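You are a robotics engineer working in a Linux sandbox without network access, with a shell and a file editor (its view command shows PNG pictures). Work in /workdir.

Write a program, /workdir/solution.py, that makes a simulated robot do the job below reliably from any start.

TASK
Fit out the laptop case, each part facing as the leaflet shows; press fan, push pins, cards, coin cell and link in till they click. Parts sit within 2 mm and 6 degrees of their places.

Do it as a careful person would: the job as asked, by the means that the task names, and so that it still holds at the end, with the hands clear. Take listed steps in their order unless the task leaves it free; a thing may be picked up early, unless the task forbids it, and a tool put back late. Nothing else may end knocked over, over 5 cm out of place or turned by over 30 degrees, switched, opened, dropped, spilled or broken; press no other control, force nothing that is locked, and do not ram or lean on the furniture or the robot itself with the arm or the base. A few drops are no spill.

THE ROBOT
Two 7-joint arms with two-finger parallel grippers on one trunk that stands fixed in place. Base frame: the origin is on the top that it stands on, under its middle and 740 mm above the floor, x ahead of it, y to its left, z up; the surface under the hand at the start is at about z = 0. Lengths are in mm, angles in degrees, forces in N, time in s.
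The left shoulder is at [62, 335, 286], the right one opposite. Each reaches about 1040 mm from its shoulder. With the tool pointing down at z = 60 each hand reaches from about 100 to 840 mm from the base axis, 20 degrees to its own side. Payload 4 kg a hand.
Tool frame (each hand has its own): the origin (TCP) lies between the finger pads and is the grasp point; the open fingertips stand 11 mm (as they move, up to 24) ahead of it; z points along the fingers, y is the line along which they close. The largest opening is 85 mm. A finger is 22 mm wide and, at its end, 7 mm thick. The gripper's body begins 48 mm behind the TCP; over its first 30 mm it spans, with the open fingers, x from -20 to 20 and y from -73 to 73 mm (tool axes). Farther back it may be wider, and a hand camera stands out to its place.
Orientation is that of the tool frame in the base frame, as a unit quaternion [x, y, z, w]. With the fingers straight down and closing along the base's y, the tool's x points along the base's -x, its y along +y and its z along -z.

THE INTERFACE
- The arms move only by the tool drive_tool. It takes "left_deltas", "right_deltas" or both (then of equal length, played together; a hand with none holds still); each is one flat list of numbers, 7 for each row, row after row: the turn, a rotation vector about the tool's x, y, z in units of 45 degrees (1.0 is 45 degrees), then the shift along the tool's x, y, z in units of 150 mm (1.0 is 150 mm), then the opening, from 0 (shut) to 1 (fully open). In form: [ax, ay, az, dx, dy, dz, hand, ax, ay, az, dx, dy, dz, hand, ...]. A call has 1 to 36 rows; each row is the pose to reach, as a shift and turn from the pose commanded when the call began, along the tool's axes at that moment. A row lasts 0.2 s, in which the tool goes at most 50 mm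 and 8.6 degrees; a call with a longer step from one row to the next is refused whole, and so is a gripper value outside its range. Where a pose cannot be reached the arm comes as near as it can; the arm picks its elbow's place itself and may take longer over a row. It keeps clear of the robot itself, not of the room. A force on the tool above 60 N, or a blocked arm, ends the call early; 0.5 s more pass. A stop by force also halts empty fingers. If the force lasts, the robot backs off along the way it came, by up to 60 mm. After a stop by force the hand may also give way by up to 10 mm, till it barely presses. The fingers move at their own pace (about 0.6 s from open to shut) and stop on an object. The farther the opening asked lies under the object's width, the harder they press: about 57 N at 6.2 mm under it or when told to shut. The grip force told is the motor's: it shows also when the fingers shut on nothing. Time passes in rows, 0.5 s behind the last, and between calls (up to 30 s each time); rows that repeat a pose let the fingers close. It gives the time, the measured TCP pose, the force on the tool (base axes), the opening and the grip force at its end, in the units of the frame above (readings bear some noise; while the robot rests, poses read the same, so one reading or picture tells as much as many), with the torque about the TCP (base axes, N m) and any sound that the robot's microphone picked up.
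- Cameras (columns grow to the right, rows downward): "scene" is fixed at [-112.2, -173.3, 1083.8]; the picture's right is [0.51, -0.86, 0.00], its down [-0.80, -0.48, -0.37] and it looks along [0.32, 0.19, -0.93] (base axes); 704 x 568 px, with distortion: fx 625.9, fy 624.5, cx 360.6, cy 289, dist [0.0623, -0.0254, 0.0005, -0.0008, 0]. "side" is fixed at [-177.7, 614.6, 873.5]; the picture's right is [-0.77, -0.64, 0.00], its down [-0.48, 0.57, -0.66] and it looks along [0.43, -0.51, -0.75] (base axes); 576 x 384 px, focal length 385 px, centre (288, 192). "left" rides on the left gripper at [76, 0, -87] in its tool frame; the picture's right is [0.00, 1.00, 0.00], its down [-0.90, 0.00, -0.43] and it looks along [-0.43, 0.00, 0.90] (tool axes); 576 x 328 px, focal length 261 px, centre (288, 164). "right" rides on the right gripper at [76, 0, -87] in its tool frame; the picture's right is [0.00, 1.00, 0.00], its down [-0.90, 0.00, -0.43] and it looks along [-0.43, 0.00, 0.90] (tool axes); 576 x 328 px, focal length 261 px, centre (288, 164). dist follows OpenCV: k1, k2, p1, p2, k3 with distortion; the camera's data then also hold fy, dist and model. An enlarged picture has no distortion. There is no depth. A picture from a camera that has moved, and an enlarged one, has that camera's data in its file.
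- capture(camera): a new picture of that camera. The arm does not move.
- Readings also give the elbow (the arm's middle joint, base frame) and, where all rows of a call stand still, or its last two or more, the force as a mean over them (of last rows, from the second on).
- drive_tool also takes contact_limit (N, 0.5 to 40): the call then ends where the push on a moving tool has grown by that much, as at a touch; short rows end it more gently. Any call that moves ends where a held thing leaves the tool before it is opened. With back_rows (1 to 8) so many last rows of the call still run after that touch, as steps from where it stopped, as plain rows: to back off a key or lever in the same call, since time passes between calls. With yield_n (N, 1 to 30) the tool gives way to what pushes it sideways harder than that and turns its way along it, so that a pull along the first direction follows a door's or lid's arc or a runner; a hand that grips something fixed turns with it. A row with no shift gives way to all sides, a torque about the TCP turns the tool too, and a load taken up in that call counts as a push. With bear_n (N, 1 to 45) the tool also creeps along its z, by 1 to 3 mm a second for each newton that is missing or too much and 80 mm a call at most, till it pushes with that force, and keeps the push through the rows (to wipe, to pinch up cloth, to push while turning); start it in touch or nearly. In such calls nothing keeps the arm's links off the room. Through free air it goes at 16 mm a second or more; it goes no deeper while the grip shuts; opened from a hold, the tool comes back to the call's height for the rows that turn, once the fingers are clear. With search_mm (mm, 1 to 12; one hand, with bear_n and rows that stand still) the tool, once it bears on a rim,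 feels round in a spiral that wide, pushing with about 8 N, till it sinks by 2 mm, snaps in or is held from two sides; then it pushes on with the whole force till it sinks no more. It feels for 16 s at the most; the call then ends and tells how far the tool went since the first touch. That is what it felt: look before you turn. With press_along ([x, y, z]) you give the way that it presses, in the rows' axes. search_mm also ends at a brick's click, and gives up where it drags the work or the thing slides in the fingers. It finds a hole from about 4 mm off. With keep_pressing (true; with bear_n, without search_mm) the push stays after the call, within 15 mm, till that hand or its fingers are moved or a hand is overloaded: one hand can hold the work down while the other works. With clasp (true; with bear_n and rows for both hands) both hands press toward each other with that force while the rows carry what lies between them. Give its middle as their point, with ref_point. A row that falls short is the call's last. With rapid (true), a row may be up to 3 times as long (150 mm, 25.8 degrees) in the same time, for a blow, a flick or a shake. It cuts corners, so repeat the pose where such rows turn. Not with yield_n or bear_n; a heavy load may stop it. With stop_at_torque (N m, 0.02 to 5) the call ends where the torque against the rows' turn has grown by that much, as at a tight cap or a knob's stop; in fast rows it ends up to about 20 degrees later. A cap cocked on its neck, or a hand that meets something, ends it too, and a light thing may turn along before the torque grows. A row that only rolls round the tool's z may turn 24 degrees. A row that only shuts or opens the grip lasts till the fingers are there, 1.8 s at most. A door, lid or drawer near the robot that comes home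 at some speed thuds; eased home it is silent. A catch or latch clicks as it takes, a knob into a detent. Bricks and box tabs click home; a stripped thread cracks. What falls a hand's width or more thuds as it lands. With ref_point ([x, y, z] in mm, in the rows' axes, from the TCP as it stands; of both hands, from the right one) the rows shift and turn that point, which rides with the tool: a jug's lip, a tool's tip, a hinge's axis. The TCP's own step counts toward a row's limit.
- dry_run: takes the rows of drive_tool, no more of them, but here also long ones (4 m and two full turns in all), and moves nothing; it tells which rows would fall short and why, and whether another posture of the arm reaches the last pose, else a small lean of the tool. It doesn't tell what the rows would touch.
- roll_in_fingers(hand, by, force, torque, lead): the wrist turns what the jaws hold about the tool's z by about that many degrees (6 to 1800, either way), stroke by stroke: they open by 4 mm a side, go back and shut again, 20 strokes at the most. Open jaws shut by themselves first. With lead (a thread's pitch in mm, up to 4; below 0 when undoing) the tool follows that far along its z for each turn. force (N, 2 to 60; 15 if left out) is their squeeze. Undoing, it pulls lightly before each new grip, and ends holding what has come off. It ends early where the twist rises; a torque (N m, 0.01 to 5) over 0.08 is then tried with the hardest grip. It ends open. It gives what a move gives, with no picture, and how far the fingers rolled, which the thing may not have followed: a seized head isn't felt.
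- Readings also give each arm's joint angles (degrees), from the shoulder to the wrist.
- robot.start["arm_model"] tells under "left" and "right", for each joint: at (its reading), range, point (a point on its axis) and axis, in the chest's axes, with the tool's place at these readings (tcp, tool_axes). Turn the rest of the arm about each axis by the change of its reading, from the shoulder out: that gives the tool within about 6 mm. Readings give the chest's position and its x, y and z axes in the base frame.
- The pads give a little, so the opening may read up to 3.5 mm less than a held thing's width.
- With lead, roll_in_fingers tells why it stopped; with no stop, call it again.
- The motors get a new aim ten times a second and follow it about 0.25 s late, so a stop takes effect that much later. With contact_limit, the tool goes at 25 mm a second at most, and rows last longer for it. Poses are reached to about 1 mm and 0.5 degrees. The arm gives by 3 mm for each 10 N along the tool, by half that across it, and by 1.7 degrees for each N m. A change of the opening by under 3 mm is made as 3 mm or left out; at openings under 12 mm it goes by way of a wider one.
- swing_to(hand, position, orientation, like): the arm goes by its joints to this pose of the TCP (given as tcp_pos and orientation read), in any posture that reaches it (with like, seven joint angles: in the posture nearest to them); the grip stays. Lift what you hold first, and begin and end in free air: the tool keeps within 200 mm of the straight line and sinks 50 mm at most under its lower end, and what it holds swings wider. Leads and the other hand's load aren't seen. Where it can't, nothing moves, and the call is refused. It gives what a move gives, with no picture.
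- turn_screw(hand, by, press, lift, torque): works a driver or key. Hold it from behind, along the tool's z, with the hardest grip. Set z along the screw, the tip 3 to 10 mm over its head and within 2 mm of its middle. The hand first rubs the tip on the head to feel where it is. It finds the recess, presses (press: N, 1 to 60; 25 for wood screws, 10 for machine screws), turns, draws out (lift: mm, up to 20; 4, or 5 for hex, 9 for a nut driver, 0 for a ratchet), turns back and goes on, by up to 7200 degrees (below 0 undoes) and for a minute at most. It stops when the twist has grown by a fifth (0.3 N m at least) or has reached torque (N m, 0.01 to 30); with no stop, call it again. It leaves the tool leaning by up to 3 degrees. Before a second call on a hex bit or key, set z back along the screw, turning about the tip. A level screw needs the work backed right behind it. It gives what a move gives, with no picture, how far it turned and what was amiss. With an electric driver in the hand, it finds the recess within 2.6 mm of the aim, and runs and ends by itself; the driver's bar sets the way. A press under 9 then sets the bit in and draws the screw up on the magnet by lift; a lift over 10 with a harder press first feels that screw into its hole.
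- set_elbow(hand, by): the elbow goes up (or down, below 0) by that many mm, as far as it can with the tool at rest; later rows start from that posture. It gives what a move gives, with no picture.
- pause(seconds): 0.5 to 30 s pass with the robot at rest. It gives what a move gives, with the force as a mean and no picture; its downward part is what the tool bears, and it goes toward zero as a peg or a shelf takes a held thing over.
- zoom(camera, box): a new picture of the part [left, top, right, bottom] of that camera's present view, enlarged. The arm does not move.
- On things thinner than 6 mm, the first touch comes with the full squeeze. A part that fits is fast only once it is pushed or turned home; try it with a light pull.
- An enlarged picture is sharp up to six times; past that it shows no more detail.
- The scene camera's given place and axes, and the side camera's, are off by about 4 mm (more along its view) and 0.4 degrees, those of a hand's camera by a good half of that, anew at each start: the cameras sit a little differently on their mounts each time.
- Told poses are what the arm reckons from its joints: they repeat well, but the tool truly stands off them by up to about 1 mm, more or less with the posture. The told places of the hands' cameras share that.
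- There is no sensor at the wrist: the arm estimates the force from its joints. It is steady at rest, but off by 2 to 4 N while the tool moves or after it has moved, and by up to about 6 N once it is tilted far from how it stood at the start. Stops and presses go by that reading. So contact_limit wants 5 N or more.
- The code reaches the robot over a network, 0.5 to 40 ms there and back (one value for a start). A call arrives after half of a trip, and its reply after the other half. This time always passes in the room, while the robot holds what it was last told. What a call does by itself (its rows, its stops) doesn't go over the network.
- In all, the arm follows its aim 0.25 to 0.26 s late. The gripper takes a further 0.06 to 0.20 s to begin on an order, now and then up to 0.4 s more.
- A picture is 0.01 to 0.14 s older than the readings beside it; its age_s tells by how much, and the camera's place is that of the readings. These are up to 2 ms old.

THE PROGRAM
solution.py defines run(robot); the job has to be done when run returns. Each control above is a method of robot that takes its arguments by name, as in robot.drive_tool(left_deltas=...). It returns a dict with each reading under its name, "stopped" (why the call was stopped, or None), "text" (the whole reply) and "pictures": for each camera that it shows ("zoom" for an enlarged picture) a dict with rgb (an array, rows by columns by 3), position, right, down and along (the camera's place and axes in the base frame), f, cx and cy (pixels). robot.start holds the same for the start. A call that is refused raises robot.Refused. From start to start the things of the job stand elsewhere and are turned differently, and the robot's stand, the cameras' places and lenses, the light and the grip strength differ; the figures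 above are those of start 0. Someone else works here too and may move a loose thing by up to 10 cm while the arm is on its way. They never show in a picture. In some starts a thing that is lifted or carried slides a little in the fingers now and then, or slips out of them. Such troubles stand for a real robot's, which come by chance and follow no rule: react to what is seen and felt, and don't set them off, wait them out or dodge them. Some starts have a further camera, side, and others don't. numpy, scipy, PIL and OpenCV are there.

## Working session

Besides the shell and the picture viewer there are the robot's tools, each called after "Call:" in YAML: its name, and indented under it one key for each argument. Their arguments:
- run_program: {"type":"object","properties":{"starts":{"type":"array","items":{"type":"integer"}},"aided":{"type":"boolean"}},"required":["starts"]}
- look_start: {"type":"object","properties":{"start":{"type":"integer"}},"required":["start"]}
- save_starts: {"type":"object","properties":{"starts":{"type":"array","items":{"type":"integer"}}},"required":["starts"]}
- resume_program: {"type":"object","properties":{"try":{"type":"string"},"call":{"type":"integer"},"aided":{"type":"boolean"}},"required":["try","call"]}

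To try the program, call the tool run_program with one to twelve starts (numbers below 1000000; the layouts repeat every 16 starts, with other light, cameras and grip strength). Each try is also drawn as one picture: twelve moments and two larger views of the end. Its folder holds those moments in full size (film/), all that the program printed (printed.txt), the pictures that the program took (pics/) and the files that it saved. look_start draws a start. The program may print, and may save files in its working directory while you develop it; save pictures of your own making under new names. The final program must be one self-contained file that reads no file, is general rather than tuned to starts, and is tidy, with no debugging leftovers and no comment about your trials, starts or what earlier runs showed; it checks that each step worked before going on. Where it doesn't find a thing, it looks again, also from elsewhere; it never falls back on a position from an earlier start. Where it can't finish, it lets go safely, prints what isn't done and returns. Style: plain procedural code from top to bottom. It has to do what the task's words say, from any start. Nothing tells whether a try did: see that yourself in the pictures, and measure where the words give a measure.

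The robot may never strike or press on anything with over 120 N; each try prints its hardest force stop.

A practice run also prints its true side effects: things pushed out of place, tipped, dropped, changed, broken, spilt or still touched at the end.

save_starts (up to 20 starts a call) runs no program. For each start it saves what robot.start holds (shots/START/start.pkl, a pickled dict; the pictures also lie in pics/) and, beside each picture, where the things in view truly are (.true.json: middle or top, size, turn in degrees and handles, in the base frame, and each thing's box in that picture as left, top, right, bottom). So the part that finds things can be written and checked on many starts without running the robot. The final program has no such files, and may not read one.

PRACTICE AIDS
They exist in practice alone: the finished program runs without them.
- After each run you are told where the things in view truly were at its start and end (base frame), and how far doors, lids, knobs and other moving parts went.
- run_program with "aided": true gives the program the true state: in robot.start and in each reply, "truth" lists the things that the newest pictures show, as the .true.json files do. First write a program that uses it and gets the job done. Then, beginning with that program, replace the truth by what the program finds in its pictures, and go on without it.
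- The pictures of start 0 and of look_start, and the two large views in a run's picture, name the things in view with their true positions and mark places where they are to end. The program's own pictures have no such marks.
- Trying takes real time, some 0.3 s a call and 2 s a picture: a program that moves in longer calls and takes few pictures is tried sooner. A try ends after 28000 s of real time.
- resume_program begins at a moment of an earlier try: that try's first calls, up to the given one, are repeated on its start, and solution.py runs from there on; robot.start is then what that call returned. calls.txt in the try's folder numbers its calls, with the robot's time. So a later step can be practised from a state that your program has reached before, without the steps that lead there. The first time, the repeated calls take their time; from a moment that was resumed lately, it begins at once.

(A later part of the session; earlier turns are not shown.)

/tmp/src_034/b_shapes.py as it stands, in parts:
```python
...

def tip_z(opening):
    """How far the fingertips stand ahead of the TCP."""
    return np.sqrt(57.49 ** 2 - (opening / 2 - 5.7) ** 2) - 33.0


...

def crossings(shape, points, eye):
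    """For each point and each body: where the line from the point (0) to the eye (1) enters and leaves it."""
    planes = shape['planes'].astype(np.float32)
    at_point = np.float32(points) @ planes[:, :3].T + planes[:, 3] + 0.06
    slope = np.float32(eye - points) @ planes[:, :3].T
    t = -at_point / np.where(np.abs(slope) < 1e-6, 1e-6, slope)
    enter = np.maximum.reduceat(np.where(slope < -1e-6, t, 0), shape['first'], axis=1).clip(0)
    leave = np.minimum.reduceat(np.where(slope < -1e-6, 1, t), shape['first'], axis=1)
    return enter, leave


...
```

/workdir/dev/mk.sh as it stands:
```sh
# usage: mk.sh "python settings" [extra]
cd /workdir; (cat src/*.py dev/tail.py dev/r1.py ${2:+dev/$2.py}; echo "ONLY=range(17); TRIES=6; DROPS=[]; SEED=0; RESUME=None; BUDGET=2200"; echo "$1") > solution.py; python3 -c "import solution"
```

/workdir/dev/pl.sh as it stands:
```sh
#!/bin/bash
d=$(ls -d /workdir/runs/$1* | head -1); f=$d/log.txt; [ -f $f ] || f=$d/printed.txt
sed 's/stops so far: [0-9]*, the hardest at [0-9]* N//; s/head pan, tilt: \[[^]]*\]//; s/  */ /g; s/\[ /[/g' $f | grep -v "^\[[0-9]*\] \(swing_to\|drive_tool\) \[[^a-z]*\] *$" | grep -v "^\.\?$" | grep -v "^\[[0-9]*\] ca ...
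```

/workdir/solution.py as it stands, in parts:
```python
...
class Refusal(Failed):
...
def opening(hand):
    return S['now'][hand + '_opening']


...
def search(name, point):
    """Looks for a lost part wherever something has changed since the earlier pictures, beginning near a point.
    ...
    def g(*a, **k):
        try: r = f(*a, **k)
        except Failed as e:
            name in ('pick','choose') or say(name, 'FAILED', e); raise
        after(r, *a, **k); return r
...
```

View /tmp/a.png

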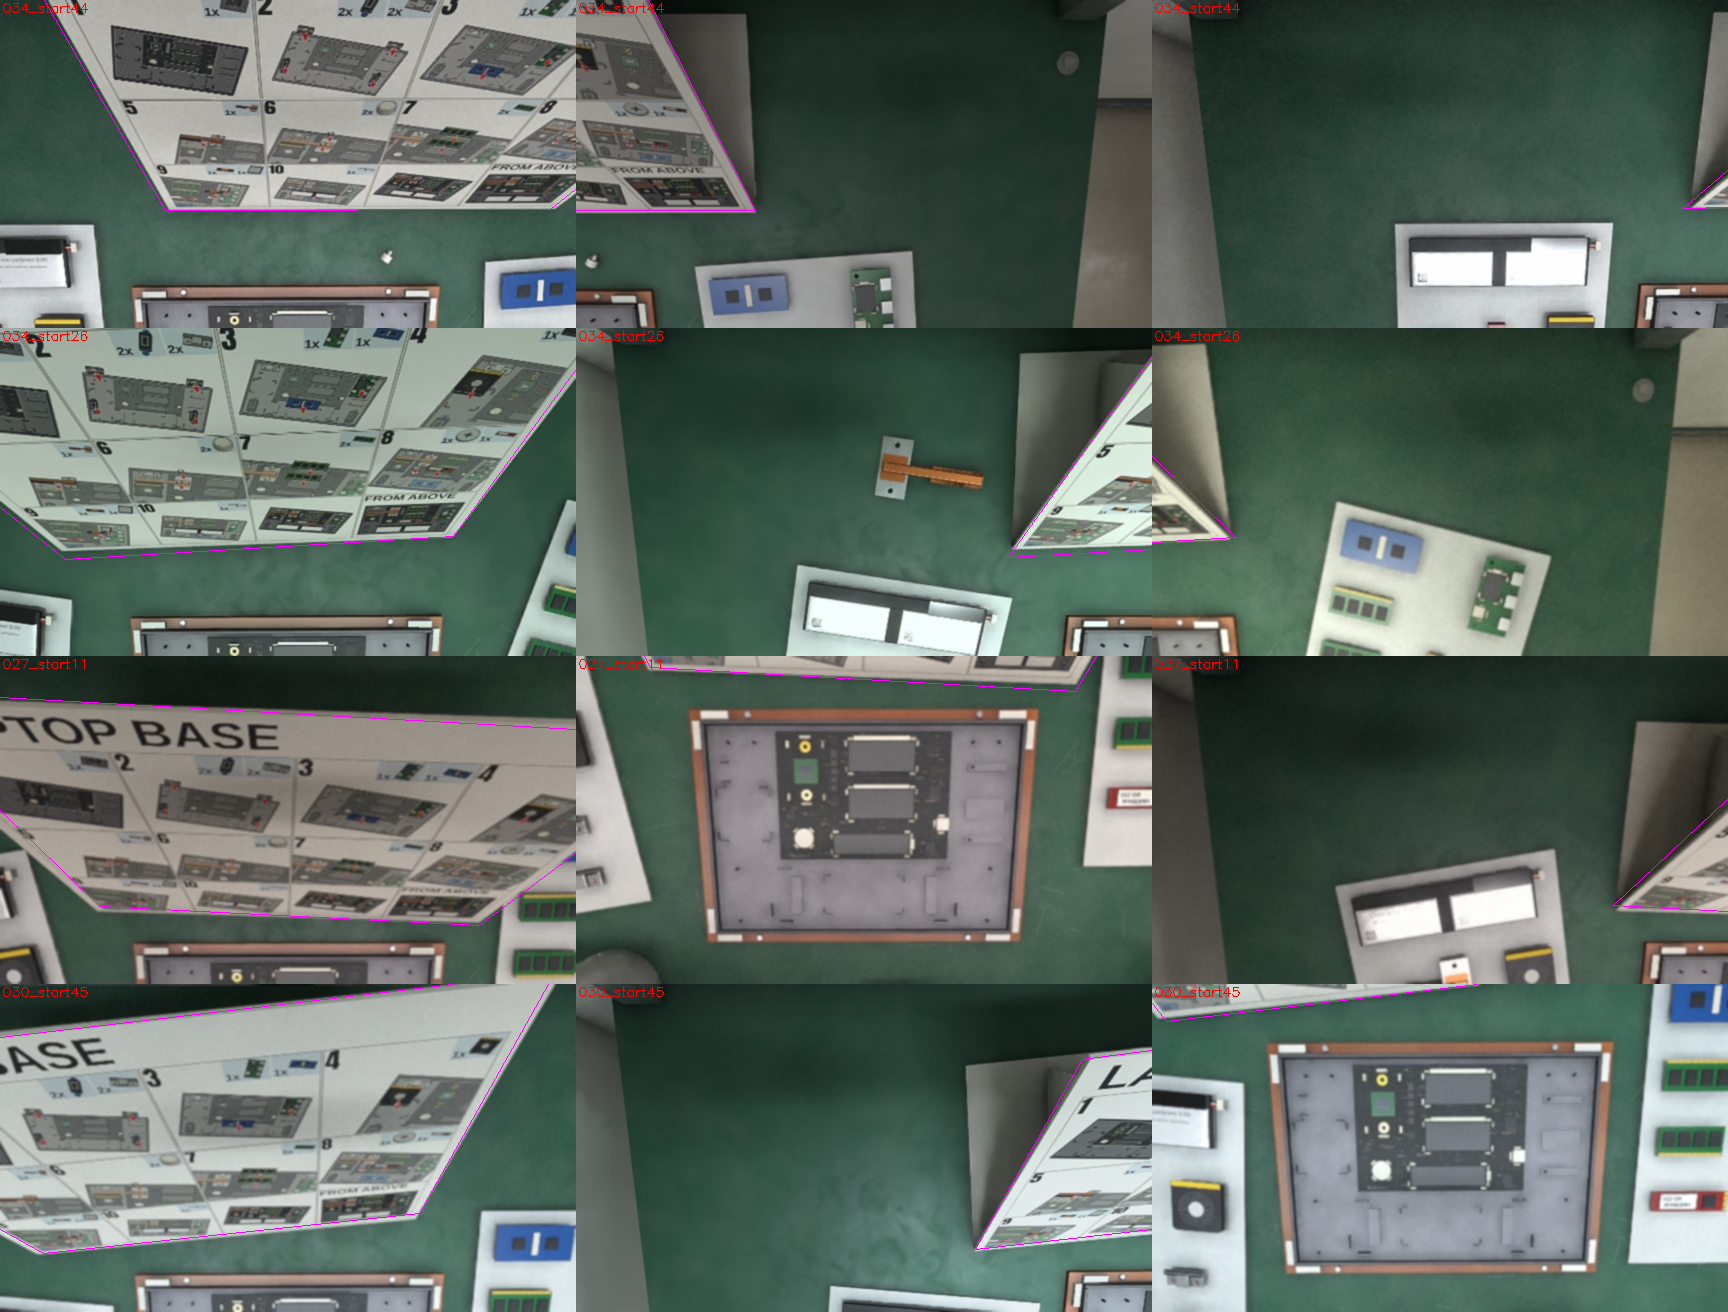

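```bash
cd /workdir; python3 - <<'EOF'
import glob,re,ast
parts=[open(f).read().strip('\n') for f in sorted(glob.glob('src/*.py'))]
for f,p in zip(sorted(glob.glob('src/*.py')),parts):
    open(f,'w').write(p+('\n' if f.endswith('i_run.py') else '\n\n\n'))
s=''.join(open(f).read() for f in sorted(glob.glob('src/*.py')))
open('solution.py','w').write(s)
t=ast.parse(s)
top=[]
for n in t.body:
    if isinstance(n,(ast.FunctionDef,ast.ClassDef)): top.append(n.name)
    elif isinstance(n,ast.Assign): top+=[x.id for y in n.targets for x in ast.walk(y) if isinstance(x,ast.Name)]
    elif isinstance(n,(ast.Import,ast.ImportFrom)): top+=[a.asname or a.name for a in n.names]
loads={x.id for x in ast.walk(t) if isinstance(x,ast.Name) and isinstance(x.ctx,ast.Load)}
print('unused top',[n for n in top if n not in loads], 'dups',[n for n in set(top) if top.count(n)>1])
import builtins
for f in ast.walk(t):
    if isinstance(f,ast.FunctionDef):
        st={x.id for x in ast.walk(f) if isinstance(x,ast.Name) and isinstance(x.ctx,ast.Store)}|{a.arg for g in ast.walk(f) if isinstance(g,(ast.FunctionDef,ast.Lambda)) for a in g.args.args}
        ld={x.id for x in ast.walk(f) if isinstance(x,ast.Name) and isinstance(x.ctx,ast.Load)}
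        u=st-ld-{'_'}
        if u: print('unused local',f.name,u)
        sh=st&set(top)
        if sh: print('shadows',f.name,sh)
keys=set(re.findall(r"S\['(\w+)'\]",s)); print({k:s.count(f"S['{k}']") for k in keys})
print('max line',max(map(len,s.split('\n'))), len(s.split('\n')), '\n\n\n\n' in s)
print([l for l in s.split('\n') if re.search(r'open\(|truth|pickle|start \d|trial|debug|TODO',l)])
EOF
grep -n 'print(' solution.py; python3 -c "import solution"
```

```text
unused top ['run'] dups []
shadows tip_z {'opening'}
shadows finger_solids {'opening'}
shadows vantage {'offsets'}
shadows two_views {'offsets'}
{'bias': 5, 'things': 15, 'chest': 1, 'load': 19, 'unloaded': 2, 'clicked': 6, 'barred': 3, 'placed': 6, 'latched': 3, 'robot': 2, 'pin': 2, 'doubted': 3, 'grip': 3, 'views': 11, 'leaflet': 9, 'stand': 1, 'aim': 5, 'arm': 2, 'random': 1, 'case': 30, 'before': 4, 'idle': 10, 'fix': 4, 'parked': 2, 'missed': 4, 'bench': 13, 'now': 15, 'white': 3}
max line 143 1940 False
[]
1874:            print('trying again:', failure)
1935:            print(f'not done: part {k + 1}, the {name}')
1937:            print(f'not sure: part {k + 1}, the {name}, sits in its place, but no click was heard')
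1939:        print('all parts are in')
```

```bash
cd /workdir; python3 - <<'EOF'
import re
p='src/b_shapes.py'; s=open(p).read()
a=s.index('def tip_z('); b=s.index('def crossings(')
s=s[:a]+s[a:b].replace('opening','width').replace('stand ahead of the TCP.','stand ahead of the TCP at this opening.')+s[b:]; open(p,'w').write(s)
p='src/g_look.py'; s=open(p).read()
print(re.findall(r'.*offsets?\b.*',s))
s=re.sub(r'\boffsets\b','asides',s); s=re.sub(r'\boffset\b','aside',s); open(p,'w').write(s)
EOF
cat src/*.py > solution.py; python3 -c "import solution"; diff <(cat /tmp/src_034/*.py) solution.py; cp solution.py /workdir/dev/final_1.py
```

```text
["    offsets = np.vstack([(0, 0)] + [circle(0, 0, height * r, 8) for r in (0.14, 0.28, 0.44)]) + S['random'].normal(0, jitter, 2)", '    for offset in offsets:', '        eye = np.array([*(point[:2] + offset), height])', '    offsets = [(-65, 0, 75), (-30, 55, 75), (-30, -55, 75), (-45, 0, 95), (0, 55, 60), (0, -55, 60), (45, 0, 60), (-35, 0, 45),', '    firsts = (shift(*apply(rz(heading(pose[:, 1]) + 90), offset)) @ pose for offset in offsets)']
269,271c269,271
< def tip_z(opening):
<     """How far the fingertips stand ahead of the TCP."""
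<     return np.sqrt(57.49 ** 2 - (opening / 2 - 5.7) ** 2) - 33.0
---
> def tip_z(width):
>     """How far the fingertips stand ahead of the TCP at this opening."""
>     return np.sqrt(57.49 ** 2 - (width / 2 - 5.7) ** 2) - 33.0
274c274
< def finger_solids(opening):
---
> def finger_solids(width):
276,277c276,277
<     outline = rounded(22, 37.5, (6, 6, 0.5, 0.5)) + (0, tip_z(opening) - 18.75)
<     layers = [(s * (opening / 2 + a), s * (opening / 2 + b)) for a, b in ((0, 1.55), (1.55, 6.6)) for s in (-1, 1)]
---
>     outline = rounded(22, 37.5, (6, 6, 0.5, 0.5)) + (0, tip_z(width) - 18.75)
>     layers = [(s * (width / 2 + a), s * (width / 2 + b)) for a, b in ((0, 1.55), (1.55, 6.6)) for s in (-1, 1)]
279c279
<     return pads + [box(0, s * (opening / 2 + 15), 30, 34, -70, tip_z(opening) - 33, 'dark') for s in (-1, 1)]
---
>     return pads + [box(0, s * (width / 2 + 15), 30, 34, -70, tip_z(width) - 33, 'dark') for s in (-1, 1)]
779,780d778
< 
< 
951a950,956
> def ringed(T, view):
>     """For what share of the ways out from a pin's head the picture gets darker, as it does all round a true pin."""
>     spokes = level(circle(0, 0, 1), 0)[:, None] * np.arange(0, 9, 0.5)[:, None]
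>     bright = sample(view['rgb'], project(view, apply(T, (4, 0, 0)) + spokes)).mean(2) + 1
>     return np.clip((1 - bright[:, 9:].min(1) / bright[:, :6].mean()) / 0.08, 0, 1).mean()
> 
> 
954c959
<     rough = []
---
>     rough, most = [], 90 if name == 'pin' and not fallen else 14
957c962
<         rough += [(score, T, view) for score, T in matches(name, view, S['bench'], 14, pitch, 12) if wanted(T) and not any(
---
>         rough += [(score, T, view) for score, T in matches(name, view, S['bench'], 14, pitch, most) if wanted(T) and not any(
963c968
<     for _, T, view in sorted(rough, key=lambda match: -match[0])[:14]:
---
>     for _, T, view in sorted(rough, key=lambda match: -match[0])[:most]:
967c972
<         found.append((likeness(name, T, [view], shares) * min(whole + 0.15, 1), T, view))
---
>         found.append((likeness(name, T, [view], shares) * min(whole + 0.15, 1) * (ringed(T, view) ** 2 if name == 'pin' else 1), T, view))
1289,1291c1294,1296
<     offsets = np.vstack([(0, 0)] + [circle(0, 0, height * r, 8) for r in (0.14, 0.28, 0.44)]) + S['random'].normal(0, jitter, 2)
<     for offset in offsets:
<         eye = np.array([*(point[:2] + offset), height])
---
>     asides = np.vstack([(0, 0)] + [circle(0, 0, height * r, 8) for r in (0.14, 0.28, 0.44)]) + S['random'].normal(0, jitter, 2)
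>     for aside in asides:
>         eye = np.array([*(point[:2] + aside), height])
1443c1448
<     offsets = [(-65, 0, 75), (-30, 55, 75), (-30, -55, 75), (-45, 0, 95), (0, 55, 60), (0, -55, 60), (45, 0, 60), (-35, 0, 45),
---
>     asides = [(-65, 0, 75), (-30, 55, 75), (-30, -55, 75), (-45, 0, 95), (0, 55, 60), (0, -55, 60), (45, 0, 60), (-35, 0, 45),
1445c1450
<     firsts = (shift(*apply(rz(heading(pose[:, 1]) + 90), offset)) @ pose for offset in offsets)
---
>     firsts = (shift(*apply(rz(heading(pose[:, 1]) + 90), aside)) @ pose for aside in asides)
```

Call:
run_program:
  starts: [113,103,104,105,107]
  aided: false

```text
start 113: the program ran to its end; ended at 1318 s after 730 calls; force stops 0; side effects: none; picture: runs/035_start113/film.png
truly, at the start (base frame, mm): blue touchpad board middle [432.0, -53.0, 15.0], turned -90.0 degrees; long battery pack middle [345.0, 567.0, 16.0], turned -78.0 degrees; laptop speaker middle [134.0, 616.0, 18.0], turned -78.0 degrees; lid hinge middle [192.0, 475.0, 18.0], turned -78.0 degrees; laptop speaker middle [146.0, 561.0, 18.0], turned -78.0 degrees; lid hinge middle [139.0, 464.0, 18.0], turned -78.0 degrees; copper heat sink middle [250.0, 592.0, 16.0], turned -78.0 degrees; green port board middle [408.0, -187.0, 17.0], turned -90.0 degrees; cooling fan middle [275.0, 474.0, 18.0], turned -78.0 degrees; push pin middle [437.0, -259.0, 6.0], turned 41.0 degrees; push pin middle [494.0, -294.0, 6.0], turned -26.0 degrees; green memory module middle [363.0, -44.0, 15.0], turned -90.0 degrees; green memory module middle [299.0, -44.0, 15.0], turned 90.0 degrees; red storage card middle [237.0, -49.0, 15.0], turned -90.0 degrees; coin cell middle [312.0, -200.0, 15.0], turned -90.0 degrees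; radio card middle [312.0, -138.0, 15.0], turned -90.0 degrees
truly, at the end (base frame, mm): blue touchpad board middle [220.0, 200.0, 13.0], turned -90.0 degrees; long battery pack middle [220.0, 194.0, 18.0], turned -90.0 degrees; laptop speaker middle [220.0, 334.0, 16.0], turned -90.0 degrees; lid hinge middle [377.0, 78.0, 16.0], turned -91.0 degrees; laptop speaker middle [220.0, 66.0, 16.0], turned -90.0 degrees; lid hinge middle [377.0, 322.0, 16.0], turned -90.0 degrees; copper heat sink middle [346.0, 296.0, 17.0], turned -90.0 degrees; green port board middle [314.0, 75.0, 17.0], turned -90.0 degrees; cooling fan middle [304.0, 324.0, 16.0], turned -90.0 degrees; push pin middle [323.0, 258.0, 21.0], turned -105.0 degrees; push pin middle [369.0, 258.0, 21.0], turned 176.0 degrees; green memory module middle [314.0, 182.0, 17.0], turned -90.0 degrees; green memory module middle [360.0, 182.0, 17.0], turned -90.0 degrees; red storage card middle [274.0, 192.0, 17.0], turned -90.0 degrees; coin cell middle [280.0, 262.0, 17.0], turned -90.0 degrees; radio card middle [325.0, 82.0, 19.0], turned -90.0 degrees
all parts are in

start 103: the program ran to its end; ended at 1359 s after 804 calls; force stops 0; side effects: none; picture: runs/035_start103/film.png
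truly, at the start (base frame, mm): blue touchpad board middle [438.0, -171.0, 15.0], turned -92.0 degrees; long battery pack middle [391.0, 414.0, 16.0], turned -90.0 degrees; laptop speaker middle [195.0, 505.0, 18.0], turned -90.0 degrees; lid hinge middle [222.0, 355.0, 18.0], turned -90.0 degrees; laptop speaker middle [195.0, 449.0, 18.0], turned -90.0 degrees; lid hinge middle [168.0, 355.0, 18.0], turned -90.0 degrees; copper heat sink middle [129.0, 622.0, 6.0], turned -166.0 degrees; green port board middle [409.0, -304.0, 17.0], turned -92.0 degrees; cooling fan middle [303.0, 338.0, 18.0], turned -90.0 degrees; push pin middle [329.0, -414.0, 6.0], turned -141.0 degrees; push pin middle [119.0, -160.0, 6.0], turned -30.0 degrees; green memory module middle [369.0, -160.0, 15.0], turned -92.0 degrees; green memory module middle [305.0, -158.0, 15.0], turned 88.0 degrees; red storage card middle [243.0, -161.0, 15.0], turned -92.0 degrees; coin cell middle [313.0, -314.0, 15.0], turned -92.0 degrees; radio card middle [315.0, -252.0, 15.0], turned -92.0 degrees
truly, at the end (base frame, mm): blue touchpad board middle [219.0, 101.0, 13.0], turned -90.0 degrees; long battery pack middle [219.0, 94.0, 19.0], turned -90.0 degrees; laptop speaker middle [219.0, -33.0, 16.0], turned -90.0 degrees; lid hinge middle [377.0, 223.0, 16.0], turned -90.0 degrees; laptop speaker middle [220.0, 235.0, 16.0], turned -90.0 degrees; lid hinge middle [377.0, -21.0, 16.0], turned -90.0 degrees; copper heat sink middle [345.0, 196.0, 17.0], turned -90.0 degrees; green port board middle [313.0, -25.0, 17.0], turned -90.0 degrees; cooling fan middle [303.0, 224.0, 16.0], turned -90.0 degrees; push pin middle [322.0, 158.0, 21.0], turned -180.0 degrees; push pin middle [368.0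, 158.0, 21.0], turned -100.0 degrees; green memory module middle [313.0, 82.0, 17.0], turned -90.0 degrees; green memory module middle [359.0, 82.0, 17.0], turned -90.0 degrees; red storage card middle [273.0, 92.0, 17.0], turned -90.0 degrees; coin cell middle [279.0, 162.0, 17.0], turned -90.0 degrees; radio card middle [324.0, -17.0, 19.0], turned -90.0 degrees
trying again: the arm took another posture
all parts are in

start 104: the program ran to its end; ended at 1393 s after 791 calls; force stops 0; side effects: none; picture: runs/035_start104/film.png
truly, at the start (base frame, mm): blue touchpad board middle [412.0, -554.0, 15.0], turned -111.0 degrees; long battery pack middle [430.0, 159.0, 16.0], turned -98.0 degrees; laptop speaker middle [250.0, 279.0, 18.0], turned -98.0 degrees; lid hinge middle [255.0, 127.0, 18.0], turned -98.0 degrees; laptop speaker middle [241.0, 224.0, 18.0], turned -98.0 degrees; lid hinge middle [201.0, 135.0, 18.0], turned -98.0 degrees; copper heat sink middle [357.0, 247.0, 16.0], turned -89.0 degrees; green port board middle [342.0, -671.0, 17.0], turned -111.0 degrees; cooling fan middle [332.0, 97.0, 18.0], turned -98.0 degrees; push pin middle [576.0, -640.0, 6.0], turned -122.0 degrees; push pin middle [174.0, -648.0, 12.0], turned 98.0 degrees; green memory module middle [350.0, -522.0, 15.0], turned -111.0 degrees; green memory module middle [290.0, -499.0, 15.0], turned 69.0 degrees; red storage card middle [230.0, -483.0, 15.0], turned -111.0 degrees; coin cell middle [247.0, -650.0, 15.0], turned -111.0 degrees; radio card middle [270.0, -592.0, 15.0], turned -111.0 degrees
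truly, at the end (base frame, mm): blue touchpad board middle [219.0, -200.0, 13.0], turned -90.0 degrees; long battery pack middle [219.0, -206.0, 19.0], turned -90.0 degrees; laptop speaker middle [219.0, -66.0, 16.0], turned -90.0 degrees; lid hinge middle [377.0, -77.0, 16.0], turned -90.0 degrees; laptop speaker middle [220.0, -333.0, 16.0], turned -90.0 degrees; lid hinge middle [377.0, -321.0, 16.0], turned -90.0 degrees; copper heat sink middle [345.0, -104.0, 17.0], turned -90.0 degrees; green port board middle [314.0, -325.0, 17.0], turned -90.0 degrees; cooling fan middle [303.0, -76.0, 16.0], turned -90.0 degrees; push pin middle [368.0, -142.0, 21.0], turned 98.0 degrees; push pin middle [322.0, -142.0, 21.0], turned -105.0 degrees; green memory module middle [359.0, -218.0, 17.0], turned -90.0 degrees; green memory module middle [313.0, -202.0, 19.0], turned -90.0 degrees; red storage card middle [273.0, -208.0, 17.0], turned -90.0 degrees; coin cell middle [279.0, -138.0, 17.0], turned -90.0 degrees; radio card middle [325.0, -318.0, 19.0], turned -90.0 degrees
trying again: stopped on the way
not sure: part 12, the memory, sits in its place, but no click was heard
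all parts are in

start 105: the program ran to its end; ended at 1326 s after 741 calls; force stops 0; side effects: none; picture: runs/035_start105/film.png
truly, at the start (base frame, mm): blue touchpad board middle [368.0, -44.0, 15.0], turned -79.0 degrees; long battery pack middle [422.0, 588.0, 16.0], turned -78.0 degrees; laptop speaker middle [212.0, 639.0, 18.0], turned -78.0 degrees; lid hinge middle [269.0, 498.0, 18.0], turned -78.0 degrees; laptop speaker middle [223.0, 585.0, 18.0], turned -78.0 degrees; lid hinge middle [216.0, 487.0, 18.0], turned -78.0 degrees; copper heat sink middle [327.0, 614.0, 16.0], turned -78.0 degrees; green port board middle [370.0, -180.0, 17.0], turned -79.0 degrees; cooling fan middle [351.0, 496.0, 18.0], turned -78.0 degrees; push pin middle [494.0, -264.0, 6.0], turned 20.0 degrees; push pin middle [207.0, -344.0, 6.0], turned -146.0 degrees; green memory module middle [299.0, -49.0, 15.0], turned -79.0 degrees; green memory module middle [236.0, -61.0, 15.0], turned 101.0 degrees; red storage card middle [176.0, -78.0, 15.0], turned -79.0 degrees; coin cell middle [278.0, -212.0, 15.0], turned -79.0 degrees; radio card middle [267.0, -151.0, 15.0], turned -79.0 degrees
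truly, at the end (base frame, mm): blue touchpad board middle [219.0, 201.0, 13.0], turned -90.0 degrees; long battery pack middle [219.0, 194.0, 18.0], turned -90.0 degrees; laptop speaker middle [219.0, 335.0, 16.0], turned -90.0 degrees; lid hinge middle [377.0, 78.0, 16.0], turned -90.0 degrees; laptop speaker middle [220.0, 66.0, 16.0], turned -90.0 degrees; lid hinge middle [377.0, 323.0, 16.0], turned -90.0 degrees; copper heat sink middle [345.0, 296.0, 17.0], turned -90.0 degrees; green port board middle [313.0, 76.0, 17.0], turned -90.0 degrees; cooling fan middle [303.0, 324.0, 16.0], turned -90.0 degrees; push pin middle [368.0, 258.0, 21.0], turned -157.0 degrees; push pin middle [322.0, 258.0, 21.0], turned -120.0 degrees; green memory module middle [359.0, 182.0, 17.0], turned -90.0 degrees; green memory module middle [313.0, 182.0, 17.0], turned -90.0 degrees; red storage card middle [273.0, 192.0, 17.0], turned -90.0 degrees; coin cell middle [279.0, 262.0, 17.0], turned -90.0 degrees; radio card middle [324.0, 83.0, 19.0], turned -91.0 degrees
all parts are in

start 107: the program ran to its end; ended at 1534 s after 844 calls; force stops 0; side effects: none; picture: runs/035_start107/film.png
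truly, at the start (base frame, mm): blue touchpad board middle [464.0, -242.0, 15.0], turned -90.0 degrees; long battery pack middle [397.0, 442.0, 16.0], turned -81.0 degrees; laptop speaker middle [189.0, 501.0, 18.0], turned -81.0 degrees; lid hinge middle [240.0, 358.0, 18.0], turned -81.0 degrees; laptop speaker middle [198.0, 446.0, 18.0], turned -81.0 degrees; lid hinge middle [187.0, 349.0, 18.0], turned -81.0 degrees; copper heat sink middle [303.0, 472.0, 16.0], turned -81.0 degrees; green port board middle [442.0, -376.0, 17.0], turned -90.0 degrees; cooling fan middle [323.0, 353.0, 18.0], turned -81.0 degrees; push pin middle [43.0, -212.0, 6.0], turned -59.0 degrees; push pin middle [296.0, -302.0, 12.0], turned 6.0 degrees; green memory module middle [395.0, -235.0, 15.0], turned -90.0 degrees; green memory module middle [331.0, -235.0, 15.0], turned 90.0 degrees; red storage card middle [269.0, -241.0, 15.0], turned -90.0 degrees; coin cell middle [346.0, -391.0, 15.0], turned -90.0 degrees; radio card middle [346.0, -329.0, 15.0], turned -90.0 degrees
truly, at the end (base frame, mm): blue touchpad board middle [170.0, 50.0, 13.0], turned -90.0 degrees; long battery pack middle [170.0, 44.0, 19.0], turned -90.0 degrees; laptop speaker middle [170.0, 185.0, 16.0], turned -90.0 degrees; lid hinge middle [327.0, 172.0, 16.0], turned -90.0 degrees; laptop speaker middle [169.0, -83.0, 16.0], turned -90.0 degrees; lid hinge middle [327.0, -72.0, 16.0], turned -90.0 degrees; copper heat sink middle [295.0, 146.0, 17.0], turned -90.0 degrees; green port board middle [264.0, -75.0, 17.0], turned -90.0 degrees; cooling fan middle [254.0, 174.0, 16.0], turned -90.0 degrees; push pin middle [273.0, 108.0, 21.0], turned -104.0 degrees; push pin middle [319.0, 108.0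, 21.0], turned -138.0 degrees; green memory module middle [310.0, 32.0, 17.0], turned -90.0 degrees; green memory module middle [264.0, 32.0, 17.0], turned -90.0 degrees; red storage card middle [224.0, 42.0, 17.0], turned -90.0 degrees; coin cell middle [230.0, 112.0, 17.0], turned -90.0 degrees; radio card middle [275.0, -68.0, 19.0], turned -90.0 degrees
trying again: the grip did not take
trying again: stopped on the way
trying again: the part was not lifted
all parts are in
```

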